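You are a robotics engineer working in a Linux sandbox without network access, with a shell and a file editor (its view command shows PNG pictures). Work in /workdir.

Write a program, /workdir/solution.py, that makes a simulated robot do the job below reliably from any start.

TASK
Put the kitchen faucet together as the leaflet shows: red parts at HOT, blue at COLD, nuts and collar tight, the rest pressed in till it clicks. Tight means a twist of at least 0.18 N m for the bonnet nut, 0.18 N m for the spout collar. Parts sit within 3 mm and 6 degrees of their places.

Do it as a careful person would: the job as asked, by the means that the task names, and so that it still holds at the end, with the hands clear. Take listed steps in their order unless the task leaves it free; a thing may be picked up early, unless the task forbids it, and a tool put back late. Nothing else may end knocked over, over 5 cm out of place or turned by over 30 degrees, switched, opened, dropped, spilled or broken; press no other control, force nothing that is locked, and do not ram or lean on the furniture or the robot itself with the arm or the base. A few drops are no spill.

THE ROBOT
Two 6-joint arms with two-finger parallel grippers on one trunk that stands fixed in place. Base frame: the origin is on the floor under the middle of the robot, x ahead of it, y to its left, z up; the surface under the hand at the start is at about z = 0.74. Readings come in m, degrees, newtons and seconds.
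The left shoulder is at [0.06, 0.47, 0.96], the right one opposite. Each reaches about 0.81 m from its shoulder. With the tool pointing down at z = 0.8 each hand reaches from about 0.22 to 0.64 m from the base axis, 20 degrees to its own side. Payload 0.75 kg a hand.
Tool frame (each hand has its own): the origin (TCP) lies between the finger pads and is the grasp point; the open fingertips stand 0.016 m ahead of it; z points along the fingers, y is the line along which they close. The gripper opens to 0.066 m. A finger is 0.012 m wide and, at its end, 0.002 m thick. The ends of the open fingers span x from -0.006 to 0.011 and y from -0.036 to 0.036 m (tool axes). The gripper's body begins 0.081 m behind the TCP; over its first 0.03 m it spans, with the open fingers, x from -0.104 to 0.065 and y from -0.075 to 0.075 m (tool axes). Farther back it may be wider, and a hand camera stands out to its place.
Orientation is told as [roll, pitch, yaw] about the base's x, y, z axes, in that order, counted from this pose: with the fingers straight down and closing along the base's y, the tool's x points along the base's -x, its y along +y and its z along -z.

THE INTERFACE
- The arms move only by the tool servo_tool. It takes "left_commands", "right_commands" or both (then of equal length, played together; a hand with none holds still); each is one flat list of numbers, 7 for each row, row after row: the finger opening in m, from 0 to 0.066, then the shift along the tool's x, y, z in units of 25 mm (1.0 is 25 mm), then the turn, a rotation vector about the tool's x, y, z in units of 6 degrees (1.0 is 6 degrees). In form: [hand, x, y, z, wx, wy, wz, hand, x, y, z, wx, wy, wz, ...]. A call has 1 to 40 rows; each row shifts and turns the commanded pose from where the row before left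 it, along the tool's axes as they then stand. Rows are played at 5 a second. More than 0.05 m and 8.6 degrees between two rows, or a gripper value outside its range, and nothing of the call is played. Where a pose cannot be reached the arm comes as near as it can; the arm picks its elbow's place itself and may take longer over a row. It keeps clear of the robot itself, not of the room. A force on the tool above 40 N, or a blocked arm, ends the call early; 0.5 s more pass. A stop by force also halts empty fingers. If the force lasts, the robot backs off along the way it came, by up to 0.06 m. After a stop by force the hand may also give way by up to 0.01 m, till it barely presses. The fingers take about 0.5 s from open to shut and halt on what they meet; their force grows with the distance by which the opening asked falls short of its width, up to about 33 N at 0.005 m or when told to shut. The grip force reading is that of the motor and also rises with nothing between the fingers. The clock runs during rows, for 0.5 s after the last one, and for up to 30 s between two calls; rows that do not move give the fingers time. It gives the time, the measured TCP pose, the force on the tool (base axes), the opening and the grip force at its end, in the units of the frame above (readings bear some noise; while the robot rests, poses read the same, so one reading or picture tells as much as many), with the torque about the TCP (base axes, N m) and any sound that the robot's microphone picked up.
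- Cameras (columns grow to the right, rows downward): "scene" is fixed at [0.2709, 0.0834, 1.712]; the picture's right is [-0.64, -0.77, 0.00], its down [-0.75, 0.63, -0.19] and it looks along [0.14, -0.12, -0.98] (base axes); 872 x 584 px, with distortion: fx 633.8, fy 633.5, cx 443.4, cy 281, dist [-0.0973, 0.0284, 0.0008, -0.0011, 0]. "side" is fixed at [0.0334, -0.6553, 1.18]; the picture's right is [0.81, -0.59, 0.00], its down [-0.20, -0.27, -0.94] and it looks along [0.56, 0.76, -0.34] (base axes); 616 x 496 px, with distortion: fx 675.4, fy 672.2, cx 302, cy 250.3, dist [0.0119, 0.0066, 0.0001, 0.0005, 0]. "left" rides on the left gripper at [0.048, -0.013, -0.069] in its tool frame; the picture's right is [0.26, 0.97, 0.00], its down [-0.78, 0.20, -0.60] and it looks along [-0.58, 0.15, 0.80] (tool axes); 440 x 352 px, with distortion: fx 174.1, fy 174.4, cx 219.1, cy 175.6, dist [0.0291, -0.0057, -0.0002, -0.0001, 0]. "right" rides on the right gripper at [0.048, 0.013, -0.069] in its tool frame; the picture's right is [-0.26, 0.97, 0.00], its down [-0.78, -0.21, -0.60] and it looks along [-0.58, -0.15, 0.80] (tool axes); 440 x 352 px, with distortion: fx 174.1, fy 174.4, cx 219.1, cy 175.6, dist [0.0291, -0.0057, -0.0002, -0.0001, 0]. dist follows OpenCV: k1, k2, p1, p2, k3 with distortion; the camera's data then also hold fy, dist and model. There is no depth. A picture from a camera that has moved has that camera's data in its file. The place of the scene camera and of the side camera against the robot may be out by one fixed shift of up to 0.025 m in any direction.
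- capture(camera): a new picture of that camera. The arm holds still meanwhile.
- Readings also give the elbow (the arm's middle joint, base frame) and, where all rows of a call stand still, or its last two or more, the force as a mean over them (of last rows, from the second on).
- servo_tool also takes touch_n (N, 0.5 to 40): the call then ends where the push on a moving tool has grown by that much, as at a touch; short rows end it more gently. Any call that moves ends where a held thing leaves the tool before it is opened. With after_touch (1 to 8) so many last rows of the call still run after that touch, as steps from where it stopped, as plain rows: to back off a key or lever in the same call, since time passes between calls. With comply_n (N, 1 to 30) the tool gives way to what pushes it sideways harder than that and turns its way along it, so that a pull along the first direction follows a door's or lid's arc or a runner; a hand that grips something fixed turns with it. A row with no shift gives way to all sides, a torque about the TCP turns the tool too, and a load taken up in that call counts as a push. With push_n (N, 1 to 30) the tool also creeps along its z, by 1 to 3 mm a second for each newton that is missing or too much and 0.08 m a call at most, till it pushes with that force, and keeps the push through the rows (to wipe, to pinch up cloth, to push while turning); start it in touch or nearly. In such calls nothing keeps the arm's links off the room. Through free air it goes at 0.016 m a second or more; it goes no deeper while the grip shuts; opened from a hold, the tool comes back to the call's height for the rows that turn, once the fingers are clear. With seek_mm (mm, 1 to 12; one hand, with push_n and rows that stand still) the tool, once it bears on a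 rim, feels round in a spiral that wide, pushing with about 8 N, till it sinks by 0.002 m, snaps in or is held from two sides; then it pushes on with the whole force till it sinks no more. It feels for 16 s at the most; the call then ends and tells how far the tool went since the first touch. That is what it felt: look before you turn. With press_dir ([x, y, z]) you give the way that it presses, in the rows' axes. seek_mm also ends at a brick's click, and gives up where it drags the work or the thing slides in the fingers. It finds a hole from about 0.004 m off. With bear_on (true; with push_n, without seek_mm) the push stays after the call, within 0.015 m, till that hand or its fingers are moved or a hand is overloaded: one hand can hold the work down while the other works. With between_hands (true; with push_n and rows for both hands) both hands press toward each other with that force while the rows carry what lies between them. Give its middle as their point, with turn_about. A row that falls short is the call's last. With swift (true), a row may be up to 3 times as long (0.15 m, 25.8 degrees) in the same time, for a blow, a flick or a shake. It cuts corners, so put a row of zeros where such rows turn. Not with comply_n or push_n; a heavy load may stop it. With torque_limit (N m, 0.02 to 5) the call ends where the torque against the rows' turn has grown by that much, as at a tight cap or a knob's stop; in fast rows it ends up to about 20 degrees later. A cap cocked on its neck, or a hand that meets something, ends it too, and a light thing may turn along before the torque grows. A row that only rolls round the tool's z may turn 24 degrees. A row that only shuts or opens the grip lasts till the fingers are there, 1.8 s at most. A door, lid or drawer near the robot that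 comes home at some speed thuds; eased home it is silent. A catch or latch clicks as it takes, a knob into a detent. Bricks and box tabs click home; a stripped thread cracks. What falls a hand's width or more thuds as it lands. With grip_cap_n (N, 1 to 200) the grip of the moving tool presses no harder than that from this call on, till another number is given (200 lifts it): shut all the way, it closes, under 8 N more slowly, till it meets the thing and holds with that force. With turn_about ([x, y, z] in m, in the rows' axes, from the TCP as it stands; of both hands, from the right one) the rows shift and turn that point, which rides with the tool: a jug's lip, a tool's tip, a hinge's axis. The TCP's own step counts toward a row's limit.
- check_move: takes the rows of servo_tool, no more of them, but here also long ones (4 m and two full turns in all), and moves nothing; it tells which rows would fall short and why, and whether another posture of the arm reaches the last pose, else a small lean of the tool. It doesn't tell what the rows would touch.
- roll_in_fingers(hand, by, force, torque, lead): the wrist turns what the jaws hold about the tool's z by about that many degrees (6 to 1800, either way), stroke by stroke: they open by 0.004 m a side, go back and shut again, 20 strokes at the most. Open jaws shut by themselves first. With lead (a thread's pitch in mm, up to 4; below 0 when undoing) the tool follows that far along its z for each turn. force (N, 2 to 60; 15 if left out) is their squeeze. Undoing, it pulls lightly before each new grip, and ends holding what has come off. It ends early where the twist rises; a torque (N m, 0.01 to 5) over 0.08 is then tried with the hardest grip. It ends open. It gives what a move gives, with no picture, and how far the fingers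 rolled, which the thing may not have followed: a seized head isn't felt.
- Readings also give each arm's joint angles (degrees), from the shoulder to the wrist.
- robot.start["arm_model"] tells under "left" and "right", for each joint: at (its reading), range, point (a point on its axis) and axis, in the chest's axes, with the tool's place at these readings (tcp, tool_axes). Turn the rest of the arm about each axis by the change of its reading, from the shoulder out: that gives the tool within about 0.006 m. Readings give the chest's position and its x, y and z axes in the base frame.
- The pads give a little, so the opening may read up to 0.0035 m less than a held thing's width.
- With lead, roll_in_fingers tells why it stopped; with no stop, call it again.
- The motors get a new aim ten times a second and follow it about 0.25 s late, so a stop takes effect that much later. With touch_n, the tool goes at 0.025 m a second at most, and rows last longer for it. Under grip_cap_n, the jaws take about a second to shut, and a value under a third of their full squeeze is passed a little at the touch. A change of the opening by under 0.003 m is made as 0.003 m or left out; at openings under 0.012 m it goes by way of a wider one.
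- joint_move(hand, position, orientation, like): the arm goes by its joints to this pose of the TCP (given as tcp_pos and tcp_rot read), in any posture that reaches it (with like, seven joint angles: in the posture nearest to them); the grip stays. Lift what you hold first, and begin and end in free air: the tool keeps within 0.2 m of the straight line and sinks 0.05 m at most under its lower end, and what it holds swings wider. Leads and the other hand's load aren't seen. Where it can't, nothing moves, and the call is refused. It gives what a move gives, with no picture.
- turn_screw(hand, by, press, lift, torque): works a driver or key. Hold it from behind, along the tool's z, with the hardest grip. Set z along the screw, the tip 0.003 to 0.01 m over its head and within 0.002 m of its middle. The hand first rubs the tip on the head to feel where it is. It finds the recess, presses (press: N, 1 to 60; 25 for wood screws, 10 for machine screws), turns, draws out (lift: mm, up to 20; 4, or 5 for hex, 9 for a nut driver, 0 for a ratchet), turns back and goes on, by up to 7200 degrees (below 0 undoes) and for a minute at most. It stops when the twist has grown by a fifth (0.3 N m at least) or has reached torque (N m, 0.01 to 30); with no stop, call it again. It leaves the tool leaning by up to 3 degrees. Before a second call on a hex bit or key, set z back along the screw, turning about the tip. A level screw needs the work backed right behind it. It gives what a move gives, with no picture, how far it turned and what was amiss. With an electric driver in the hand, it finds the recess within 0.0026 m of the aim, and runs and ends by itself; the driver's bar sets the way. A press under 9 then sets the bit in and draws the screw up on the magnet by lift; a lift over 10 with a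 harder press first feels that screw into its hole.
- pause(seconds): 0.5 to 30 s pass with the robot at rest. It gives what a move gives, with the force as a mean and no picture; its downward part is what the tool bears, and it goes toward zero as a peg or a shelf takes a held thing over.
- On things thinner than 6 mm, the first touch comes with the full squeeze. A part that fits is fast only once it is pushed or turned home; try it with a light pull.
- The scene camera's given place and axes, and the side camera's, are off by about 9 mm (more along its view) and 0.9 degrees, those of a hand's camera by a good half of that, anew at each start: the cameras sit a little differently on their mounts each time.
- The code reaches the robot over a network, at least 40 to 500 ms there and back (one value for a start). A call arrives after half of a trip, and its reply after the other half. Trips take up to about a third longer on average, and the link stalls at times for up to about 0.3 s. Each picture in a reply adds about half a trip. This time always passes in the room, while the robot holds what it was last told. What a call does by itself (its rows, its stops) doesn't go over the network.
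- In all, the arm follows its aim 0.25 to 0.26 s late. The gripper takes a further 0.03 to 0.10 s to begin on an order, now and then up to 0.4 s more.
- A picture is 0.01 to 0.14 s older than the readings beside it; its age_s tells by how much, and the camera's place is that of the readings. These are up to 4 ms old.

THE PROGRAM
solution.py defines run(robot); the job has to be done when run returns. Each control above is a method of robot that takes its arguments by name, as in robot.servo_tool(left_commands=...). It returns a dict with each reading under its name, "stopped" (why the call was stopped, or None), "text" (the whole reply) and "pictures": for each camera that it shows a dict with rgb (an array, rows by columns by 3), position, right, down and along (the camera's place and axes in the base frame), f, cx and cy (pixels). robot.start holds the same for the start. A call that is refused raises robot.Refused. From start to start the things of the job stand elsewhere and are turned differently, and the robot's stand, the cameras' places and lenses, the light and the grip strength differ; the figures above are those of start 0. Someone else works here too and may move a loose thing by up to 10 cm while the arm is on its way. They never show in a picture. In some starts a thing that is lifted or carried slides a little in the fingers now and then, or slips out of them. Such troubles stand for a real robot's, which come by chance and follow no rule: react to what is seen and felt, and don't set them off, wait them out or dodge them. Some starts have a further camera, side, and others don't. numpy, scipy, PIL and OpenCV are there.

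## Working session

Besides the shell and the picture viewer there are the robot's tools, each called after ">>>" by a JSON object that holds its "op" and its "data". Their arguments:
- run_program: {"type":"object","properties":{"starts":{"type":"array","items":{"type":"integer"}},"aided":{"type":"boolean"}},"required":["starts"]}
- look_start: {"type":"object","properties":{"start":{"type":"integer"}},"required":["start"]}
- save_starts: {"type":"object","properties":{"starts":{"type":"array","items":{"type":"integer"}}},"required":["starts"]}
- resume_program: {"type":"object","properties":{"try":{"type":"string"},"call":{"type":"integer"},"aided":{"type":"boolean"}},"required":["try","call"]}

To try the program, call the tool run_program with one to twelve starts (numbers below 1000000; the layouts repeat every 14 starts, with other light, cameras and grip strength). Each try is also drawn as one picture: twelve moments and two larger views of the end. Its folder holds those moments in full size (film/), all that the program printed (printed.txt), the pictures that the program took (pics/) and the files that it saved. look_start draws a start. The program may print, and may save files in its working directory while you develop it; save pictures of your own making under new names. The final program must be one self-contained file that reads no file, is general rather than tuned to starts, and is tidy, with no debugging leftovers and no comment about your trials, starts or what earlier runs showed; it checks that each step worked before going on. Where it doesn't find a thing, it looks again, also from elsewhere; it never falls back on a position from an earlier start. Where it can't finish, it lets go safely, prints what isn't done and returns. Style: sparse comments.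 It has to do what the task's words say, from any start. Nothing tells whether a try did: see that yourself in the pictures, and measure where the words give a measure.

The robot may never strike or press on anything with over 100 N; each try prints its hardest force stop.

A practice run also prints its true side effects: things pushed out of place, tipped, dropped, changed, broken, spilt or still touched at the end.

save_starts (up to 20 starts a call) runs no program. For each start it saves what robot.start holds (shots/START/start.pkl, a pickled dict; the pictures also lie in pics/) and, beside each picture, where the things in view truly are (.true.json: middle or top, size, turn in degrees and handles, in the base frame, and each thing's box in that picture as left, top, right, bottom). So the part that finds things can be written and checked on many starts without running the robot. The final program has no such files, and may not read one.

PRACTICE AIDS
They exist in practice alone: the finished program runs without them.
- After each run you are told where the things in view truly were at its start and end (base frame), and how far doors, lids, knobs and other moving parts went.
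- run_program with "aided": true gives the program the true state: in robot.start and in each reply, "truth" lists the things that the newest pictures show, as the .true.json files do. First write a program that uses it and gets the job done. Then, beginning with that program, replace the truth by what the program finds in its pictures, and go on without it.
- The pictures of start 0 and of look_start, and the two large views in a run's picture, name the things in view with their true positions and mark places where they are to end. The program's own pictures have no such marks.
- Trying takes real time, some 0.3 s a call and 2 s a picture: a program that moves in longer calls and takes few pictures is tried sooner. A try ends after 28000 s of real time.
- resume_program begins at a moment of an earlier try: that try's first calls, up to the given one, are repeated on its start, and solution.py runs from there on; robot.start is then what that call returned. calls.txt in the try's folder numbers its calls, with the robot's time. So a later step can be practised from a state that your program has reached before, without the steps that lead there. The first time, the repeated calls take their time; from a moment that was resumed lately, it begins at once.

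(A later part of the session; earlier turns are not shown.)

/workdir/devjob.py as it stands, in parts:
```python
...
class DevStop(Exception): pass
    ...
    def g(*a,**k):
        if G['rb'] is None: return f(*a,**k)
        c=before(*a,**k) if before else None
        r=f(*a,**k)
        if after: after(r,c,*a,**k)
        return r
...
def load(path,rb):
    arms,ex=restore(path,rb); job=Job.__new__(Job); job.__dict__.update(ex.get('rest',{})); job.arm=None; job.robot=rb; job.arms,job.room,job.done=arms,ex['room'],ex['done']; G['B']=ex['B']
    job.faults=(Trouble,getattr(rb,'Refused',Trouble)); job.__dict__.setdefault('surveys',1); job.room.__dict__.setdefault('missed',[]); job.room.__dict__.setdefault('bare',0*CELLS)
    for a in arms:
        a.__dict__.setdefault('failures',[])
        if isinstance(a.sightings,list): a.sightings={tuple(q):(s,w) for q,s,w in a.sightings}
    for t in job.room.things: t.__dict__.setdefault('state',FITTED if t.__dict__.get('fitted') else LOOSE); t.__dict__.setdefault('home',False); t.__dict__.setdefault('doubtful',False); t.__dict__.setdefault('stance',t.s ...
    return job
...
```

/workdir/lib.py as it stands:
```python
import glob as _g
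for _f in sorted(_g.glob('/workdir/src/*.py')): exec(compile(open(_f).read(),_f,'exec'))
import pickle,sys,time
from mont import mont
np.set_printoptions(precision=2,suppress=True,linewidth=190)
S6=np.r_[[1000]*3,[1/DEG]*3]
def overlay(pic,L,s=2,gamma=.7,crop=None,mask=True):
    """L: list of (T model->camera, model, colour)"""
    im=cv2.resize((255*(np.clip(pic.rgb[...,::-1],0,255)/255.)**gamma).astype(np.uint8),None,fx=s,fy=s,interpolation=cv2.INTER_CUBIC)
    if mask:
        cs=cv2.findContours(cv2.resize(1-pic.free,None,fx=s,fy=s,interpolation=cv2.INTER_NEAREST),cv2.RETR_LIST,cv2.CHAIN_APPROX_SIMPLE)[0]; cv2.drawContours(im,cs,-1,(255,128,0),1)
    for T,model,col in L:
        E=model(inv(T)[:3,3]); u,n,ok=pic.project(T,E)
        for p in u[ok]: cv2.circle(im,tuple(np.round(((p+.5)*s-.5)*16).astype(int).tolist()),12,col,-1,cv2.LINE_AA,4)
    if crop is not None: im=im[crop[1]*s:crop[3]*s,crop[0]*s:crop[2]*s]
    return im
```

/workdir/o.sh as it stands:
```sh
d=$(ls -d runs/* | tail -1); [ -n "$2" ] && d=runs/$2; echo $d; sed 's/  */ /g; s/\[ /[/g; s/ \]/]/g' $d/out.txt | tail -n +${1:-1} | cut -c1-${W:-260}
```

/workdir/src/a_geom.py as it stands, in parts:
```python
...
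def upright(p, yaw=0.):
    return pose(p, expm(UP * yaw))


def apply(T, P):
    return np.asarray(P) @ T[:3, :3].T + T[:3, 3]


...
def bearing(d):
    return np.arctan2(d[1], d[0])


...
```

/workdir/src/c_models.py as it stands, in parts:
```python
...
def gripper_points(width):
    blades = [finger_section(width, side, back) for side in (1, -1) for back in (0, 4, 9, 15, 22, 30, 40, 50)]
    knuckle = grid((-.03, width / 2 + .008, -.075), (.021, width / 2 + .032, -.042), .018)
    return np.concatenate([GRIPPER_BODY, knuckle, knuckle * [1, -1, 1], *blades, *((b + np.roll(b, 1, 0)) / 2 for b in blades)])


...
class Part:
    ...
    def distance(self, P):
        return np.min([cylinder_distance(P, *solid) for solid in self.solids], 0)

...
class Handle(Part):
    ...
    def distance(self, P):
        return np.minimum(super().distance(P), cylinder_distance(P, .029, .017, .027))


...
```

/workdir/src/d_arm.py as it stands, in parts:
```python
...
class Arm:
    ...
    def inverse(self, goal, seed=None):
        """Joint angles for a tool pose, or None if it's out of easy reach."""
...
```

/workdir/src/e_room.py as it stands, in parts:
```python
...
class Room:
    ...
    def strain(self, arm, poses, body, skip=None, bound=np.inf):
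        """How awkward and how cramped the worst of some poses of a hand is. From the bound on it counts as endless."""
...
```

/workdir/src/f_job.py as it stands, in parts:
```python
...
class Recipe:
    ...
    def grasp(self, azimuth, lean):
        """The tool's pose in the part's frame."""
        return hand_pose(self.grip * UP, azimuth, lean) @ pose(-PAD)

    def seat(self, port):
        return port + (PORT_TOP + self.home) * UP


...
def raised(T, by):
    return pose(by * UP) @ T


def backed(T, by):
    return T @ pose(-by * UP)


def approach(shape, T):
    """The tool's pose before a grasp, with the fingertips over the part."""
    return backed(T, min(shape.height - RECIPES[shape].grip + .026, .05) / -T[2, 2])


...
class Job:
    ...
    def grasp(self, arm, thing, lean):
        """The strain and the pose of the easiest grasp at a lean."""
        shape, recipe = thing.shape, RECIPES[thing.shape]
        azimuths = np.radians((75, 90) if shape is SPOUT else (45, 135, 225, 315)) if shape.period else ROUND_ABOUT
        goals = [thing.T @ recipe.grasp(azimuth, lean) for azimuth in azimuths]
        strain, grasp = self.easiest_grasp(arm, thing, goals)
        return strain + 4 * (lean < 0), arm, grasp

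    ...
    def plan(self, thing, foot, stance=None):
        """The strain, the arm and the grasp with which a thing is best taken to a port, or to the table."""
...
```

```bash
cd /workdir && W=230 sh o.sh 1 | grep -v "way \|TRUTH\|FINAL\|   push"
```

```text
runs/059_start305
107 t283 STEP 2 blue cartridge cpu 0
141 t359 stock 16 pics: cartridge board [-38.0 235.4 740.5], spout board [-81.9 -260.2 740.2], spout [-8.8 -238.7 741.9], bonnet nut [-202.0 5.6 739.6], bonnet nut [-95.2 85.3 740.2], spout collar [-99.7 20.2 740.1], cross handle 
148 t405 EXAMINE blue cartridge 3 views -> stance 84 tilt 83 [-156.4 -132.0 747.7] | true centre [-155.5 -158.9 752.0] tilt 84
148 t405 pick right cross handle [-193.6 -150.1 739.9] az 46 lean 0 strain 0.3
151 t422 locate reg[0.1 0.3 0.6] q 0.58 s 82 alt [6.1 4.1 3.4] d [-0.6 -0.3 0.0] | true-est [0.7 0.5 0.1] yaw 0 tilt 0
153 t424 locate reg[-0.1 -0.2 -0.0] q 0.56 s 78 alt [] d [-0.2 0.1 0.7] | true-est [0.9 0.4 0.1] yaw 0 tilt 0
155 t426 locate reg[-0.1 0.0 0.2] q 0.64 s 89 alt [] d [-0.1 0.2 0.7] | true-est [1.0 0.2 0.1] yaw 0 tilt 0
157 t430 grip r F[0.4 0.4 3.3] Mz 0.05 w 25.8 32.1 
160 t433 inspect reg[-0.1 0.2 0.0] q 0.64 s 66 d [0.2 -0.2 0.6 -0.2 0.0 0.1] w 25.8 foot[-192.7 -50.7 -57.6] tilt[0.2 0.4] yaw 2.0 | true-est [-0.8 -0.6 -0.4] yaw 2 tilt 3
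160 t433 set_down [-206.7 -81.1 740.0] tilt 0
162 t436 inspect reg[0.3 -0.1 -0.1] q 0.61 s 63 d [-0.1 -0.0 0.2 0.1 0.0 -0.5] w 25.5 foot[-207.2 20.5 -66.7] tilt[0.2 0.0] yaw 15.3 | true-est [-0.3 -0.8 -0.3] yaw 14 tilt 3
171 t449 set down
171 t449 pick right blue cartridge [-156.4 -132.0 747.7] az 94 lean 30 strain 4.2
173 t454 locate reg- q 0.68 s 236 alt [] d [-0.3 -2.0 0.2] | true centre [-156.5 -158.9 753.0] tilt 84
175 t456 locate reg- q 0.70 s 228 alt [] d [-0.1 0.1 -0.0] | true centre [-156.5 -158.9 753.0] tilt 84
181 t462 locate reg- q 0.62 s 196 alt [] d [-1.1 -0.4 0.0] | true centre [-156.5 -158.9 753.0] tilt 84
185 t470 grip r F[-8.1 -0.7 15.0] Mz -0.03 w 21.1 32.5 
187 t474 TROUBLE blue cartridge: the blue cartridge isn't in its place
223 t555 stock 16 pics: cartridge board [-38.2 235.6 740.4], spout board [-82.0 -260.2 740.0], spout [-8.4 -239.4 742.0], bonnet nut [-202.0 5.6 739.8], bonnet nut [-95.1 85.3 740.2], spout collar [-99.9 20.2 740.0], cross handle 
229 t602 EXAMINE blue cartridge 3 views -> stance 84 tilt 85 [-164.4 -128.8 749.8] | true centre [-167.5 -156.9 752.0] tilt 84
229 t602 pick right blue cartridge [-164.4 -128.8 749.8] az 83 lean 29 strain 3.0
231 t616 locate reg- q 0.72 s 248 alt [] d [1.1 0.8 -0.1] | true centre [-167.5 -156.9 752.0] tilt 84
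233 t618 locate reg- q 0.69 s 224 alt [] d [0.5 0.3 0.0] | true centre [-167.5 -156.9 752.0] tilt 84
239 t625 locate reg- q 0.63 s 199 alt [] d [-0.2 -0.3 0.0] | true centre [-167.5 -156.9 752.0] tilt 84
243 t632 grip r F[-9.3 1.2 19.2] Mz -0.10 w 21.4 33.6 
245 t635 TROUBLE blue cartridge: the blue cartridge isn't in its place
281 t717 stock 16 pics: cartridge board [-37.7 235.5 740.5], spout board [-81.8 -260.0 740.2], spout [-8.0 -238.8 742.0], bonnet nut [-201.8 5.8 739.8], bonnet nut [-95.1 85.4 740.2], spout collar [-99.8 20.2 740.1], cross handle 
288 t766 EXAMINE blue cartridge 3 views -> stance 84 tilt 84 [-170.0 -124.9 748.6] | true centre [-179.5 -150.9 752.0] tilt 84
288 t766 pick right blue cartridge [-170.0 -124.9 748.6] az 71 lean 20 strain 2.8
291 t782 locate reg[-0.0 0.2 0.2] q 0.55 s 179 alt [] d [1.0 0.2 -0.1] | true centre [-179.5 -150.9 752.0] tilt 84
293 t784 locate reg[-0.1 -0.1 0.1] q 0.57 s 178 alt [] d [-0.2 0.0 -0.0] | true centre [-179.5 -150.9 752.0] tilt 84
295 t786 locate reg[-0.0 -0.0 0.2] q 0.53 s 163 alt [] d [-0.1 -0.2 0.0] | true centre [-179.5 -150.9 752.0] tilt 84
297 t791 grip r F[-2.0 -1.8 1.5] Mz -0.05 w 14.6 29.3 
300 t794 inspect reg[-0.0 0.1 -0.0] q 0.48 s 92 d [-0.2 -0.0 0.2 -0.1 -0.1 -0.3] w 14.6 foot[-168.5 -22.5 -48.5] tilt[-20.3 -53.1] | true centre [-178.5 -150.9 791.0] tilt 85
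300 t794 set_down [-220.0 81.1 740.0] tilt 84
302 t800 inspect reg[-0.5 -0.1 -0.4] q 0.51 s 96 d [-0.1 0.1 0.6 0.0 -0.0 0.1] w 14.6 foot[-194.8 -22.3 -56.2] tilt[-56.9 -0.0] | true centre [-222.4 79.1 783.0] tilt 85
311 t814 set down
318 t835 EXAMINE blue cartridge 3 views -> stance 84 tilt 85 [-191.4 73.4 748.3] | true centre [-219.4 71.1 752.0] tilt 84
318 t835 pick left blue cartridge [-191.4 73.4 748.3] az 4 lean 5 strain 0.5
320 t845 locate reg[-0.0 -0.1 -0.1] q 0.60 s 199 alt [] d [-0.0 -0.2 0.0] | true centre [-219.4 71.1 752.0] tilt 84
322 t847 locate reg[-0.2 -0.0 0.0] q 0.58 s 191 alt [] d [0.2 -0.3 0.1] | true centre [-219.4 71.1 752.0] tilt 84
324 t849 locate reg- q 0.61 s 196 alt [] d [0.2 0.3 -0.1] | true centre [-219.4 71.1 752.0] tilt 84
326 t855 grip l F[-2.3 4.6 2.6] Mz 0.06 w 14.6 29.9 
329 t858 inspect reg[0.0 -0.0 0.0] q 0.56 s 105 d [0.3 -0.1 -0.4 -0.0 -0.0 0.4] w 14.6 foot[-191.9 -26.9 -48.7] tilt[-56.9 -4.4] | true centre [-220.4 72.1 791.0] tilt 84
329 t858 set_down [-220.0 95.8 740.0] tilt 84
331 t864 inspect reg- q 0.49 s 92 d [0.1 0.1 -0.2 0.0 0.1 0.5] w 14.6 foot[-234.1 -28.4 -56.9] tilt[29.1 48.9] | true centre [-220.4 97.1 783.0] tilt 83
337 t874 set down
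343 t886 EXAMINE blue cartridge 3 views -> stance 84 tilt 85 [-225.3 66.8 748.7] | true centre [-208.4 89.1 752.0] tilt 84
343 t886 pick left blue cartridge [-225.3 66.8 748.7] az 52 lean 35 strain 2.2
345 t899 locate reg- q 0.58 s 192 alt [] d [0.2 -0.6 0.1] | true centre [-208.4 89.1 752.0] tilt 84
347 t901 locate reg- q 0.60 s 198 alt [] d [0.1 0.1 -0.0] | true centre [-208.4 89.1 752.0] tilt 84
349 t903 locate reg- q 0.63 s 198 alt [] d [0.2 0.0 0.0] | true centre [-208.4 89.1 752.0] tilt 84
352 t909 grip l F[0.5 0.6 3.1] Mz 0.05 w 14.6 32.8 
355 t913 inspect reg- q 0.67 s 178 d [0.1 0.1 0.1 0.8 0.0 -1.0] w 14.3 foot[-226.1 -33.6 -50.0] tilt[33.1 46.4] | true centre [-210.4 91.1 789.0] tilt 84
355 t913 set_down [-180.0 81.1 740.0] tilt 0
357 t919 inspect reg[-0.1 0.1 0.1] q 0.65 s 173 d [-0.0 0.1 -0.1 0.4 0.0 -0.4] w 14.3 foot[-181.8 -21.4 -65.7] tilt[-0.1 0.7] | true-est [0.3 -0.1 0.7] yaw 178 tilt 1
364 t930 set down
371 t950 EXAMINE blue cartridge 3 views -> stance 0 tilt 0 [-179.8 81.2 739.6] | true-est [-0.7 -0.1 0.4] yaw 179 tilt 0
371 t950 pick right blue cartridge [-179.8 81.2 739.6] az 60 lean 20 strain 0.3
374 t966 locate reg- q 0.75 s 99 alt [] d [-0.9 0.1 -0.0] | true-est [0.3 -0.1 0.4] yaw 179 tilt 0
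376 t968 locate reg- q 0.76 s 101 alt [] d [0.4 0.5 0.0] | true-est [-0.2 -0.6 0.4] yaw 179 tilt 0
382 t975 locate reg- q 0.69 s 91 alt [] d [-0.5 -0.2 0.0] | true-est [0.3 -0.4 0.5] yaw 179 tilt 0
384 t979 grip r F[6.3 12.2 -0.2] Mz -0.07 w 14.6 29.1 
387 t982 inspect reg- q 0.59 s 59 d [0.1 -0.0 -0.6 -0.5 0.0 0.2] w 14.6 foot[-181.5 -21.1 -55.9] tilt[0.6 -0.1] | true-est [1.1 0.6 -0.1] yaw 179 tilt 1
389 t987 inspect reg[0.1 0.7 -0.3] q 0.63 s 63 d [-0.2 0.0 0.5 0.2 -0.1 -0.1] w 14.6 foot[0.1 0.4 17.7] tilt[-0.2 0.2] | true-est [0.4 0.3 -0.7] yaw 164 tilt 1
392 t990 inspect reg[0.3 -0.2 0.2] q 0.58 s 59 d [-0.0 0.1 -0.0 0.1 -0.0 -0.0] w 14.6 foot[0.1 0.4 2.8] tilt[0.0 0.1] | true-est [0.4 0.3 0.2] yaw 163 tilt 1
393 t992 push 0 r F[0.7 0.4 2.5] Mz -0.05 w 14.6 foot[0.1 -0.3 -3.8] tilt[-0.0 0.1] 
394 t995 push 0 r F[0.6 0.9 3.2] Mz -0.09 w 14.6 foot[0.0 -0.3 -23.8] tilt[0.0 0.1] 
395 t996 push 4 r F[-3.9 -1.0 3.6] Mz -0.05 w 14.6 foot[0.1 -0.1 -24.8] tilt[-0.0 0.0] 
396 t997 push 8 r F[6.1 4.8 11.2] Mz 0.02 w 14.6 foot[0.1 -0.1 -25.1] tilt[0.0 0.0] 
397 t999 push 12 r F[4.9 5.0 13.8] Mz -0.09 w 14.6 foot[0.1 -0.1 -25.1] tilt[0.0 0.0] 
398 t1000 push 16 r F[4.2 4.9 15.5] Mz -0.01 w 14.6 foot[0.0 -0.3 -25.1] tilt[0.1 0.1] 
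399 t1002 push 0 r F[-1.1 -0.6 3.2] Mz -0.06 w 14.6 foot[-0.0 -0.1 -25.1] tilt[0.1 0.0] 
402 t1006 CHECK blue cartridge reg[0.0 0.2 -0.1] rise -0.3 q 0.66 yaw -15.2 | true-est [0.5 -0.3 0.0] yaw 164 tilt 0
406 t1010 END done 3 cpu 192
```

```bash
cd /workdir && W=230 sh o.sh 1 058_start303 | grep -v "TRUTH\|FINAL" | head -60; W=230 sh o.sh 184 057_start305 | grep -v "TRUTH\|FINAL" | head -50
```

```text
runs/058_start303
711 t1310 inspect reg[0.3 0.1 0.1] q 0.48 s 50 d [5.0 -0.0 2.6 -0.1 0.1 0.1] w 17.2 foot[36.7 -90.6 -44.2] tilt[-1.0 0.9] yaw 5.7 | true-est [0.5 2.4 -17.8] yaw 3 tilt 2
713 t1321 inspect reg[0.2 -0.1 -0.1] q 0.55 s 54 d [0.1 0.0 0.4 0.0 0.1 -0.0] w 17.2 foot[36.4 -90.6 -44.6] tilt[-1.0 0.9] yaw 5.8 | true-est [0.8 2.5 -17.4] yaw 3 tilt 2
713 t1321 STEP 6 spout cpu 1
713 t1321 way r 17 rows 53 nodes 18 edges 0.9s toll 1.0
718 t1329 inspect reg[0.3 -0.2 -0.1] q 0.35 s 193 d [0.9 0.1 2.4 7.0 -0.8 7.3] w 17.2 foot[-2.8 3.9 28.4] tilt[0.6 -0.6] yaw -10.3 | true-est [3.7 -0.6 -14.4] yaw -4 tilt 7
726 t1337 inspect reg[-0.3 0.2 0.0] q 0.35 s 192 d [-0.5 -0.2 -1.4 1.8 0.7 0.5] w 17.2 foot[0.0 4.2 29.2] tilt[-0.6 -1.1] yaw -2.0 | true-est [1.7 -1.1 -15.2] yaw 6 tilt 6
734 t1345 inspect reg[-0.2 0.1 -0.1] q 0.39 s 208 d [0.4 0.2 3.6 -1.8 -0.4 -0.8] w 17.2 foot[-2.8 5.8 26.4] tilt[1.0 -1.3] yaw 1.5 | true-est [4.3 -3.7 -12.4] yaw 8 tilt 6
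742 t1353 inspect reg[-0.1 0.0 -0.0] q 0.40 s 214 d [0.4 0.0 0.2 -0.6 -0.6 -0.1] w 17.2 foot[-1.3 3.8 25.9] tilt[0.3 -1.5] yaw 0.7 | true-est [2.9 -3.7 -11.9] yaw 7 tilt 5
748 t1363 push 0 r F[0.7 1.7 20.5] Mz 0.03 w 17.2 foot[0.0 6.5 25.3] tilt[-0.4 -1.5] yaw 0.1 
749 t1364 push 3 r F[-11.1 -4.5 8.9] Mz -0.04 w 17.2 foot[-1.2 4.0 25.3] tilt[0.3 -0.5] yaw 0.1 
751 t1379 SEEK r F[-11.2 -4.8 -0.6] Mz 0.00 w 17.2 foot[-4.3 9.1 23.3] tilt[0.2 1.2] yaw -0.1 []
752 t1381 push 0 r F[15.3 12.5 4.8] Mz -0.05 w 17.2 foot[-3.5 0.7 24.3] tilt[0.1 -0.0] yaw 0.5 
753 t1382 push 0 r F[-14.6 -8.1 4.5] Mz -0.04 w 17.2 foot[-2.4 0.8 24.5] tilt[0.5 0.0] yaw 0.0 
756 t1382 inspect-SLID reg[-0.1 -0.1 0.0] q 0.40 s 216 d [-4.2 -0.2 -7.9 3.9 4.6 3.1] w 17.2 foot[0.2 -8.4 33.3] tilt[-0.7 4.5] yaw -4.9 | true-est [0.8 7.6 -20.3] yaw -1 tilt 5
764 t1390 inspect reg[-0.0 0.0 -0.1] q 0.35 s 192 d [-0.8 0.1 -2.2 7.1 0.5 5.3] w 17.2 foot[-0.1 5.0 34.0] tilt[-0.3 -1.4] yaw -8.7 | true-est [1.1 0.2 -22.0] yaw 0 tilt 8
764 t1390 TROUBLE spout: the right hand can't reach [0. -0. 0.95]
765 t1395 push 0 r F[3.4 2.1 -5.6] Mz -0.04 w 17.2 foot[2.4 -17.0 43.3] tilt[0.2 1.5] yaw -9.6 
765 t1395 set_down [-166.7 95.8 740.0] tilt 0
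766 t1398 way r 12 rows 55 nodes 9 edges 0.6s toll 0.2
768 t1402 inspect reg- q 0.48 s 44 d [0.8 -0.1 1.9 -0.2 -0.7 0.7] w 17.2 foot[-164.2 -16.6 -82.6] tilt[0.9 1.4] yaw -0.0 | true centre [-216.6 77.0 840.0] tilt 22
781 t1419 set down
781 t1419 TROUBLE spout: the spout sits askew in the fingers
781 t1419 pick right spout [-166.5 95.9 740.0] az 75 lean 45 strain 2.1
783 t1424 TROUBLE spout: the spout isn't in its place
792 t1447 way l 12 rows 67 nodes 10 edges 0.7s toll 0.1
813 t1492 stock 14 pics: cartridge board [-25.8 254.1 740.5], spout board [-26.6 -216.8 740.2], cross handle [-209.1 -218.5 740.0], cross handle [-167.2 -71.5 740.0], red button [5.9 252.7 753.0], blue button [-197.6 2.2 740.0]
847 t1585 stock 30 pics: cartridge board [-25.9 254.1 740.6], spout board [-26.7 -216.8 740.3], cross handle [-209.0 -218.5 739.9], cross handle [-167.6 -71.1 740.0], red button [5.9 252.8 753.0], blue button [-198.9 2.1 757.1] TI
854 t1634 EXAMINE blue button 3 views -> stance 180 tilt 180 [-197.2 2.4 754.7] | true centre [-197.5 3.0 748.0] tilt 180
854 t1634 pick left blue button [-197.2 2.4 754.7] az 60 lean 40 strain 4.2
854 t1634 way l 14 rows 71 nodes 6 edges 0.6s toll 0.1
856 t1648 locate reg- q 0.45 s 42 alt [] d [-0.1 0.5 -0.0] | true centre [-197.5 3.0 748.0] tilt 180
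859 t1651 locate reg- q 0.46 s 42 alt [] d [0.2 -0.0 -0.0] | true centre [-197.5 3.0 748.0] tilt 180
865 t1658 TROUBLE spout: the blue button isn't in its place
865 t1658 way l 16 rows 63 nodes 10 edges 0.8s toll 0.5
866 t1664 heard thud, thud
898 t1734 stock 16 pics: cartridge board [-25.6 254.3 740.1], spout board [-26.9 -216.7 740.3], cross handle [-208.6 -218.6 740.1], cross handle [-167.6 -71.4 739.9], red button [6.4 253.2 753.0], blue button [-201.1 -1.3 740.0]
932 t1842 stock 32 pics: cartridge board [-25.7 254.3 740.2], spout board [-26.7 -216.7 740.4], cross handle [-208.6 -218.5 740.1], cross handle [-167.5 -71.3 739.8], red button [6.1 253.1 752.9], blue button [-201.3 -1.0 740.0]
938 t1885 EXAMINE blue button 3 views -> stance 180 tilt 180 [-201.1 -0.7 754.8] | true centre [-201.5 -1.0 748.0] tilt 180
938 t1885 pick left blue button [-201.1 -0.7 754.8] az 60 lean 40 strain 4.3
941 t1906 locate reg- q 0.51 s 48 alt [] d [-0.6 0.4 -0.0] | true centre [-201.5 -1.0 748.0] tilt 180
943 t1908 locate reg- q 0.49 s 45 alt [] d [0.2 0.2 -0.0] | true centre [-201.5 -1.0 748.0] tilt 180
949 t1914 locate reg- q 0.58 s 52 alt [] d [-0.2 -0.1 -0.0] | true centre [-201.5 -1.0 748.0] tilt 180
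951 t1918 grip l F[4.3 -5.2 0.2] Mz 0.06 w 17.4 32.8 
954 t1922 inspect reg- q 0.50 s 33 d [0.2 -0.2 0.3 -0.0 0.0 -0.0] w 17.4 foot[-202.6 1.4 -40.2] tilt[-0.6 -0.3] | true centre [-203.5 1.0 786.0] tilt 180
954 t1922 set_down [-220.0 51.6 740.0] tilt 90
954 t1922 way l 40 rows 61 nodes 14 edges 0.8s toll 1.4
957 t1933 inspect-SLID reg- q 0.49 s 33 d [-1.5 -0.1 0.3 -0.0 0.0 -0.0] w 17.4 foot[-213.1 -48.4 -55.1] tilt[-55.3 -14.9] | true centre [-221.5 51.0 779.0] tilt 89
963 t1942 set down
969 t1954 EXAMINE blue button 3 views -> stance 90 tilt 90 [-212.6 46.0 748.7] | true centre [-220.5 44.0 750.0] tilt 90
969 t1954 pick left blue button [-212.6 46.0 748.7] az 14 lean 10 strain 2.1
971 t1963 locate reg[-0.1 0.1 -0.0] q 0.77 s 51 alt [] d [0.1 -0.4 0.0] | true centre [-220.5 44.0 750.0] tilt 90
973 t1965 locate reg[0.0 -0.1 -0.1] q 0.79 s 51 alt [] d [0.1 -0.0 -0.0] | true centre [-220.5 44.0 750.0] tilt 90
975 t1967 locate reg[0.1 0.0 -0.0] q 0.69 s 42 alt [] d [-0.2 -0.1 0.0] | true centre [-220.5 44.0 750.0] tilt 90
977 t1972 grip l F[-1.8 4.1 2.4] Mz -0.01 w 17.2 30.7 
980 t1975 inspect reg[-0.1 0.0 0.1] q 0.76 s 24 d [-0.8 0.1 0.4 -0.0 -0.0 -0.0] w 17.2 foot[-210.2 45.1 -46.0] tilt[-55.5 -14.1] | true centre [-217.5 43.0 790.0] tilt 90
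980 t1975 set_down [-220.0 51.6 740.0] tilt 41
980 t1975 way l 12 rows 66 nodes 5 edges 0.5s toll 0.0
982 t1979 inspect reg- q 0.80 s 25 d [-0.1 0.0 0.2 -0.0 -0.1 -0.0] w 17.2 foot[-214.9 -46.6 -62.7] tilt[-27.1 -26.4] | true centre [-219.5 52.0 779.0] tilt 42
987 t1988 set down
runs/057_start305
653 t1163 STEP 6 spout cpu 87
653 t1163 pick right cross handle [-102.4 -77.9 740.2] az -30 lean 20 strain 1.4
653 t1163 way r 8 rows 61 nodes 3 edges 0.5s toll 0.3
655 t1168 locate reg[0.4 0.3 0.1] q 0.58 s 80 alt [4.2 2.8] d [-0.1 0.2 0.4] | true-est [0.2 -0.2 -0.3] yaw 15 tilt 0
657 t1170 locate reg[-0.2 0.1 0.0] q 0.60 s 80 alt [] d [-0.2 -0.3 -3.0] | true-est [0.3 0.1 -0.2] yaw 15 tilt 0
660 t1173 locate reg[0.1 0.2 -0.0] q 0.60 s 78 alt [] d [-0.1 -0.1 0.3] | true-est [0.3 0.3 -0.2] yaw 15 tilt 0
662 t1177 grip r F[3.6 5.7 0.1] Mz -0.10 w 27.5 31.7 
665 t1181 inspect reg[-0.0 0.0 -0.2] q 0.59 s 65 d [-0.2 0.2 -1.3 0.8 -0.3 2.1] w 27.5 foot[-105.9 19.9 -57.7] tilt[0.0 0.6] yaw 10.5 | true-est [1.4 -1.2 -2.3] yaw 12 tilt 3
665 t1181 set_down [-166.7 51.6 740.0] tilt 0
667 t1186 inspect-SLID reg- q 0.61 s 64 d [-2.0 -0.2 2.3 -0.5 -4.6 -1.7] w 27.2 foot[-163.2 -47.3 -68.6] tilt[-2.1 -3.9] yaw 106.3 | true-est [-1.3 -2.2 -1.4] yaw 106 tilt 3
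678 t1202 set down
678 t1202 pick left blue button [40.9 233.7 753.0] az -18 lean 10 strain 3.9
681 t1219 locate reg- q 0.92 s 37 alt [9.5] d [0.1 -0.8 0.0] | true-est [-0.4 0.2 -0.1] yaw -3 tilt 0
683 t1221 locate reg- q 0.92 s 37 alt [] d [0.0 0.2 0.0] | true-est [-0.4 -0.0 -0.2] yaw -3 tilt 0
685 t1223 locate reg- q 0.88 s 35 alt [] d [-0.1 0.0 0.0] | true-est [-0.3 -0.1 -0.2] yaw -3 tilt 0
687 t1227 grip l F[-2.4 0.3 2.0] Mz 0.07 w 17.3 32.3 
690 t1230 inspect reg- q 0.87 s 18 d [-0.4 -0.1 -1.0 0.0 -0.1 -0.0] w 17.3 foot[41.7 130.5 -41.9] tilt[-0.2 0.2] | true-est [0.9 -0.0 -2.1] yaw -3 tilt 0
690 t1230 set_down [-220.0 -51.6 740.0] tilt 0
690 t1230 way l 24 rows 53 nodes 12 edges 0.9s toll 1.8
692 t1237 inspect reg- q 0.91 s 20 d [0.4 -0.1 1.2 0.0 0.0 -0.0] w 17.3 foot[-220.1 -50.5 -66.0] tilt[0.1 0.1] | true-est [0.6 -1.4 2.0] yaw -45 tilt 1
701 t1250 set down
701 t1250 pick right spout [-8.5 -239.5 742.0] az 92 lean 45 strain 3.4
702 t1256 way r 30 rows 73 nodes 9 edges 0.8s toll 0.8
704 t1264 locate reg- q 0.71 s 92 alt [] d [1.3 -0.7 -0.2] | true-est [0.1 1.2 -0.1] yaw 2 tilt 1
706 t1267 locate reg- q 0.74 s 73 alt [] d [0.6 0.0 -0.4] | true-est [-0.4 1.1 -0.2] yaw 2 tilt 1
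709 t1270 locate reg- q 0.67 s 55 alt [] d [0.2 0.2 -0.6] | true-est [-0.7 1.0 -0.2] yaw 2 tilt 1
711 t1276 grip r F[-1.3 -0.9 2.0] Mz -0.12 w 17.3 31.9 
715 t1282 inspect reg[-0.2 -0.5 0.1] q 0.57 s 56 d [13.2 0.2 12.7 0.0 0.1 -0.1] w 17.0 foot[-9.7 -140.1 -55.2] tilt[-0.8 0.3] yaw 0.3 | true-est [0.7 1.8 1.2] yaw 1 tilt 1
715 t1282 way r 16 rows 60 nodes 15 edges 0.9s toll 0.5
720 t1290 inspect reg[0.5 0.3 -0.4] q 0.57 s 310 d [-3.3 -0.2 -1.2 -0.1 0.3 -0.3] w 17.0 foot[0.9 -1.9 31.4] tilt[-0.2 0.9] yaw 0.6 | true-est [2.1 1.9 -1.4] yaw 1 tilt 1
728 t1298 inspect reg[-0.3 0.2 -0.0] q 0.59 s 323 d [0.5 0.1 -0.3 -0.3 -0.6 -0.3] w 17.0 foot[0.2 -0.4 19.2] tilt[-0.1 -0.5] yaw 0.5 | true-est [1.8 -0.5 -1.2] yaw 0 tilt 0
729 t1302 push 0 r F[-5.8 -4.7 0.4] Mz 0.07 w 17.0 foot[0.7 -0.2 11.3] tilt[-0.0 -0.2] yaw -0.3 
730 t1305 push 0 r F[0.4 0.3 2.1] Mz 0.03 w 17.0 foot[-0.0 0.9 -21.3] tilt[0.1 -0.3] yaw -0.3 
733 t1305 inspect reg[-0.1 0.1 -0.0] q 0.58 s 266 d [2.1 0.1 2.3 -0.0 1.1 0.1] w 17.0 foot[-0.4 -0.9 -24.7] tilt[0.2 0.9] yaw -0.3 | true-est [2.5 1.9 1.7] yaw 0 tilt 1
739 t1311 inspect-SLID reg[-0.1 -0.0 0.0] q 0.57 s 259 d [0.2 0.0 -0.4 0.1 0.3 0.1] w 17.0 foot[-0.2 -1.1 -23.2] tilt[0.0 1.1] yaw -0.3 | true-est [2.3 2.2 2.2] yaw 0 tilt 0
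746 t1317 inspect reg[-0.0 -0.0 -0.0] q 0.58 s 265 d [0.3 0.2 0.4 -0.1 -0.1 0.1] w 17.0 foot[-0.7 -0.2 -22.8] tilt[0.6 0.5] yaw -0.6 | true-est [3.7 1.3 2.8] yaw 0 tilt 1
747 t1320 push 4 r F[-3.1 -1.0 2.2] Mz -0.13 w 17.0 foot[-0.6 -1.0 -27.4] tilt[0.3 0.3] yaw -0.1 
748 t1322 push 8 r F[1.6 2.4 9.2] Mz -0.02 w 17.0 foot[-0.5 -0.7 -27.5] tilt[0.2 0.0] yaw -0.0 
749 t1323 push 12 r F[-5.3 -3.6 11.9] Mz -0.02 w 17.0 foot[-0.5 -0.8 -27.5] tilt[0.1 0.1] yaw 0.5 
750 t1324 push 16 r F[7.9 4.0 17.0] Mz 0.04 w 17.0 foot[-0.6 -0.8 -27.5] tilt[0.2 -0.1] yaw 0.2 
751 t1326 push 20 r F[-4.4 -3.2 18.2] Mz -0.13 w 17.3 foot[-2.0 -1.1 -27.7] tilt[0.5 -0.0] yaw 0.1 
752 t1327 push 24 r F[5.0 3.3 23.7] Mz -0.17 w 17.3 foot[-1.9 -1.1 -27.8] tilt[0.4 -0.0] yaw 0.3 
753 t1328 push 28 r F[9.3 6.8 25.9] Mz 0.16 w 17.3 foot[-1.4 -0.8 -28.7] tilt[0.4 -0.1] yaw 0.0 snap
754 t1331 push 0 r F[-2.0 -1.7 1.6] Mz 0.11 w 17.3 foot[-1.0 -0.3 -28.8] tilt[0.4 -0.1] yaw 0.0 
757 t1335 CHECK spout reg[-0.1 -0.2 -0.2] rise -0.6 q 0.70 yaw -0.2 | true-est [2.0 0.1 0.0] yaw 0 tilt 0
762 t1344 END done 7 cpu 114
```

```bash
cd /workdir && cat > t127.py <<'EOF'
from devjob import *
import glob
class RB: n=0
for f in sorted(glob.glob('runs/04[34]_start*/ck_6.pkl'))[:14]+['runs/057_start303/ck_6.pkl','runs/057_start305/ck_6.pkl']:
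    job=load(f,RB()); a=job.arms[1]; r=RECIPES[SPOUT]; out=[]
    for az in (60,75,90):
        for lean in (35,40,45,55):
            zs=[z for z in np.arange(.0,.2,.005) if a.inverse(upright((PORT_TOP+z)*UP)@r.grasp(az*DEG,lean*DEG)) is not None]
            out.append(f'{max(zs)*1000:3.0f}' if zs else '  -')
        out.append('|')
    th=next(t for t in job.room.things if t.shape is SPOUT); s,arm,g=job.plan(th,r.seat(MIDDLE)); T=th.T@g
    zs=[z for z in np.arange(.0,.3,.005) if a.inverse(raised(T,z)) is not None]
    print(f[5:17],*out,f'strain {s:.1f} lean {np.degrees(np.arccos(-T[2,2])):.0f} az {np.degrees(bearing(g[:3,2])):.0f} lift {max(zs)*1000:.0f}')
EOF
python t127.py
```

```text
043_start100 125 165 195 195 |  95 135 170 195 |  40  75 110 170 | strain 6.9 lean 45 az 90 lift 280
043_start102 140 180 195 195 | 115 150 185 195 |  60  95 130 185 | strain 6.5 lean 45 az 90 lift 285
043_start103 135 170 195 195 | 105 140 175 195 |  50  85 115 175 | strain 7.0 lean 45 az 90 lift 295
043_start104 145 180 195 195 | 120 155 185 195 |  70 100 135 190 | strain 5.1 lean 45 az 75 lift 260
043_start105 130 170 195 195 | 100 140 170 195 |  40  80 115 170 | strain 7.1 lean 45 az 90 lift 295
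043_start106 130 165 195 195 | 100 135 170 195 |  40  75 110 170 | strain 7.3 lean 45 az 90 lift 295
043_start107 140 175 195 195 | 110 150 180 195 |  60  95 125 185 | strain 6.5 lean 45 az 90 lift 295
043_start108 140 180 195 195 | 115 150 185 195 |  60  95 130 185 | strain 4.9 lean 45 az 75 lift 285
043_start97/ 125 165 195 195 |  95 135 170 195 |  40  75 110 170 | strain 4.7 lean 45 az 75 lift 245
043_start98/ 130 165 195 195 | 100 135 170 195 |  45  80 115 170 | strain 6.7 lean 45 az 90 lift 275
043_start99/ 135 175 195 195 | 110 145 180 195 |  55  90 120 180 | strain 6.7 lean 45 az 90 lift 295
044_start109 135 175 195 195 | 110 145 175 195 |  55  90 120 180 | strain 6.8 lean 45 az 90 lift 295
044_start110 135 170 195 195 | 105 145 175 195 |  55  90 120 180 | strain 5.0 lean 45 az 75 lift 295
044_start111 130 165 195 195 | 100 135 170 195 |  40  80 110 170 | strain 4.9 lean 45 az 75 lift 255
057_start303 140 175 195 195 | 110 150 180 195 |  60  95 125 185 | strain 6.5 lean 45 az 90 lift 295
057_start305 140 175 195 195 | 110 145 180 195 |  60  95 125 180 | strain 6.8 lean 45 az 90 lift 295
```

```bash
cd /workdir && cat > t127.py <<'EOF'
from devjob import *
import glob
class RB: n=0
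for f in sorted(glob.glob('runs/04[34]_start*/ck_7.pkl'))[:14]+['runs/057_start303/ck_7.pkl','runs/057_start305/ck_7.pkl']:
    job=load(f,RB()); old=load(f.replace('ck_7','ck_6'),RB()); a=job.arms[1]; r=RECIPES[SPOUT]; out=[]
    th=next(t for t in job.room.things if t.shape is SPOUT); th.T=next(t for t in old.room.things if t.shape is SPOUT).T; th.state=LOOSE
    body=gripper_points(r.opening)
    for az in (68,75,90):
        for lean in (45,50,55):
            g=r.grasp(az*DEG,lean*DEG); T=th.T@g; H=upright(r.seat(MIDDLE))@g
            s=job.room.strain(a,[T,approach(SPOUT,T),raised(T,.04)],body,th)
            out.append(f'{s:4.1f}+'+'/'.join(f'{job.room.strain(a,[H,raised(H,z),backed(H,.03)],body,th):.1f}' for z in (.05,.1)))
        out.append('|')
    print(f[5:17],*out,f'self {SPOUT.distance(apply(r.grasp(68*DEG,45*DEG),GRIPPER_BODY)).min()*1000:.0f} {SPOUT.distance(apply(r.grasp(75*DEG,45*DEG),GRIPPER_BODY)).min()*1000:.0f} {SPOUT.distance(apply(r.grasp(90*DEG,45*DEG),GRIPPER_BODY)).min()*1000:.0f}')
EOF
python t127.py
```

```text
043_start100  3.2+1.9/1.9  4.2+2.7/2.7  inf+3.8/3.8 |  3.1+2.1/2.5  3.9+2.8/2.8  4.8+3.8/3.8 |  3.0+3.9/6.1  3.6+3.6/4.7  4.3+3.8/4.2 | self 5 8 14
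043_start102  3.5+2.0/2.0  4.2+2.8/2.8  4.9+4.0/4.0 |  3.3+2.2/2.2  4.0+2.9/2.9  4.7+3.9/3.9 |  3.2+3.3/4.8  3.7+3.3/4.0  4.3+3.8/3.9 | self 5 8 14
043_start103  3.5+2.0/2.0  4.4+2.8/2.8  inf+4.0/4.0 |  3.4+2.2/2.4  4.2+3.0/3.0  5.0+3.9/3.9 |  3.2+3.7/5.5  3.8+3.5/4.4  4.5+3.9/4.2 | self 5 8 14
043_start104  3.1+1.9/1.9  3.7+2.7/2.7  4.3+3.9/3.9 |  3.0+2.1/2.1  3.6+2.8/2.8  4.1+3.8/3.8 |  5.7+3.1/4.3  6.9+3.1/3.7  inf+3.7/3.7 | self 5 8 14
043_start105  3.6+2.0/2.0  inf+2.7/2.7  inf+3.9/3.9 |  3.5+2.1/2.4  4.4+2.9/2.9  inf+3.9/3.9 |  3.3+3.8/5.7  4.0+3.5/4.5  4.7+3.8/4.1 | self 5 8 14
043_start106  4.0+1.9/1.9  inf+2.6/2.6  inf+3.7/3.7 |  3.8+2.1/2.5  4.6+2.8/2.8  inf+3.7/3.7 |  3.4+3.9/6.1  4.1+3.6/4.6  4.7+3.7/4.2 | self 5 8 14
043_start107  3.5+2.0/2.0  4.4+2.8/2.8  inf+3.9/3.9 |  3.4+2.2/2.2  4.1+2.9/2.9  4.9+3.9/3.9 |  3.2+3.3/4.8  3.8+3.3/4.0  4.4+3.8/3.9 | self 5 8 14
043_start108  2.8+1.9/1.9  3.6+2.6/2.6  4.4+3.8/3.8 |  2.8+2.1/2.1  3.5+2.8/2.8  4.2+3.8/3.8 |  3.1+3.2/4.6  3.6+3.1/3.8  4.1+3.6/3.7 | self 5 8 14
043_start97/  2.8+1.8/1.8  3.4+2.6/2.6  4.1+3.6/3.6 |  2.7+2.0/2.4  3.3+2.7/2.7  3.9+3.6/3.6 |  5.1+3.7/5.8  5.6+3.4/4.4  inf+3.6/4.0 | self 5 8 14
043_start98/  3.2+1.9/1.9  4.1+2.6/2.6  5.0+3.7/3.7 |  3.1+2.0/2.4  3.9+2.8/2.8  4.7+3.7/3.7 |  3.0+3.7/5.6  3.6+3.4/4.4  4.2+3.7/4.0 | self 5 8 14
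043_start99/  3.5+1.9/1.9  4.4+2.7/2.7  inf+3.8/3.8 |  3.4+2.1/2.3  4.1+2.8/2.8  4.9+3.8/3.8 |  3.2+3.5/5.1  3.8+3.3/4.1  4.4+3.7/3.9 | self 5 8 14
044_start109  3.8+1.9/1.9  4.7+2.7/2.7  inf+3.8/3.8 |  3.6+2.1/2.2  4.4+2.9/2.9  5.2+3.8/3.8 |  3.4+3.4/5.0  4.0+3.3/4.1  4.6+3.7/3.9 | self 5 8 14
044_start110  3.0+1.9/1.9  3.8+2.6/2.6  4.6+3.7/3.7 |  2.9+2.0/2.3  3.6+2.8/2.8  4.3+3.7/3.7 |  3.1+3.5/5.1  3.6+3.3/4.1  4.1+3.6/3.9 | self 5 8 14
044_start111  2.9+1.8/1.8  3.5+2.6/2.6  4.2+3.6/3.6 |  2.8+2.0/2.4  3.4+2.7/2.7  4.0+3.6/3.6 |  5.0+3.7/5.8  5.5+3.4/4.4  inf+3.6/4.0 | self 5 8 14
057_start303  3.4+2.0/2.0  4.3+2.8/2.8  inf+4.0/4.0 |  3.3+2.2/2.2  4.1+2.9/2.9  4.9+3.9/3.9 |  3.2+3.3/4.8  3.8+3.3/4.0  4.4+3.8/3.9 | self 5 8 14
057_start305  3.9+1.9/1.9  inf+2.7/2.7  inf+3.9/3.9 |  3.7+2.1/2.2  4.5+2.9/2.9  inf+3.8/3.8 |  3.4+3.4/5.0  4.0+3.3/4.0  4.6+3.7/3.9 | self 5 8 14
```

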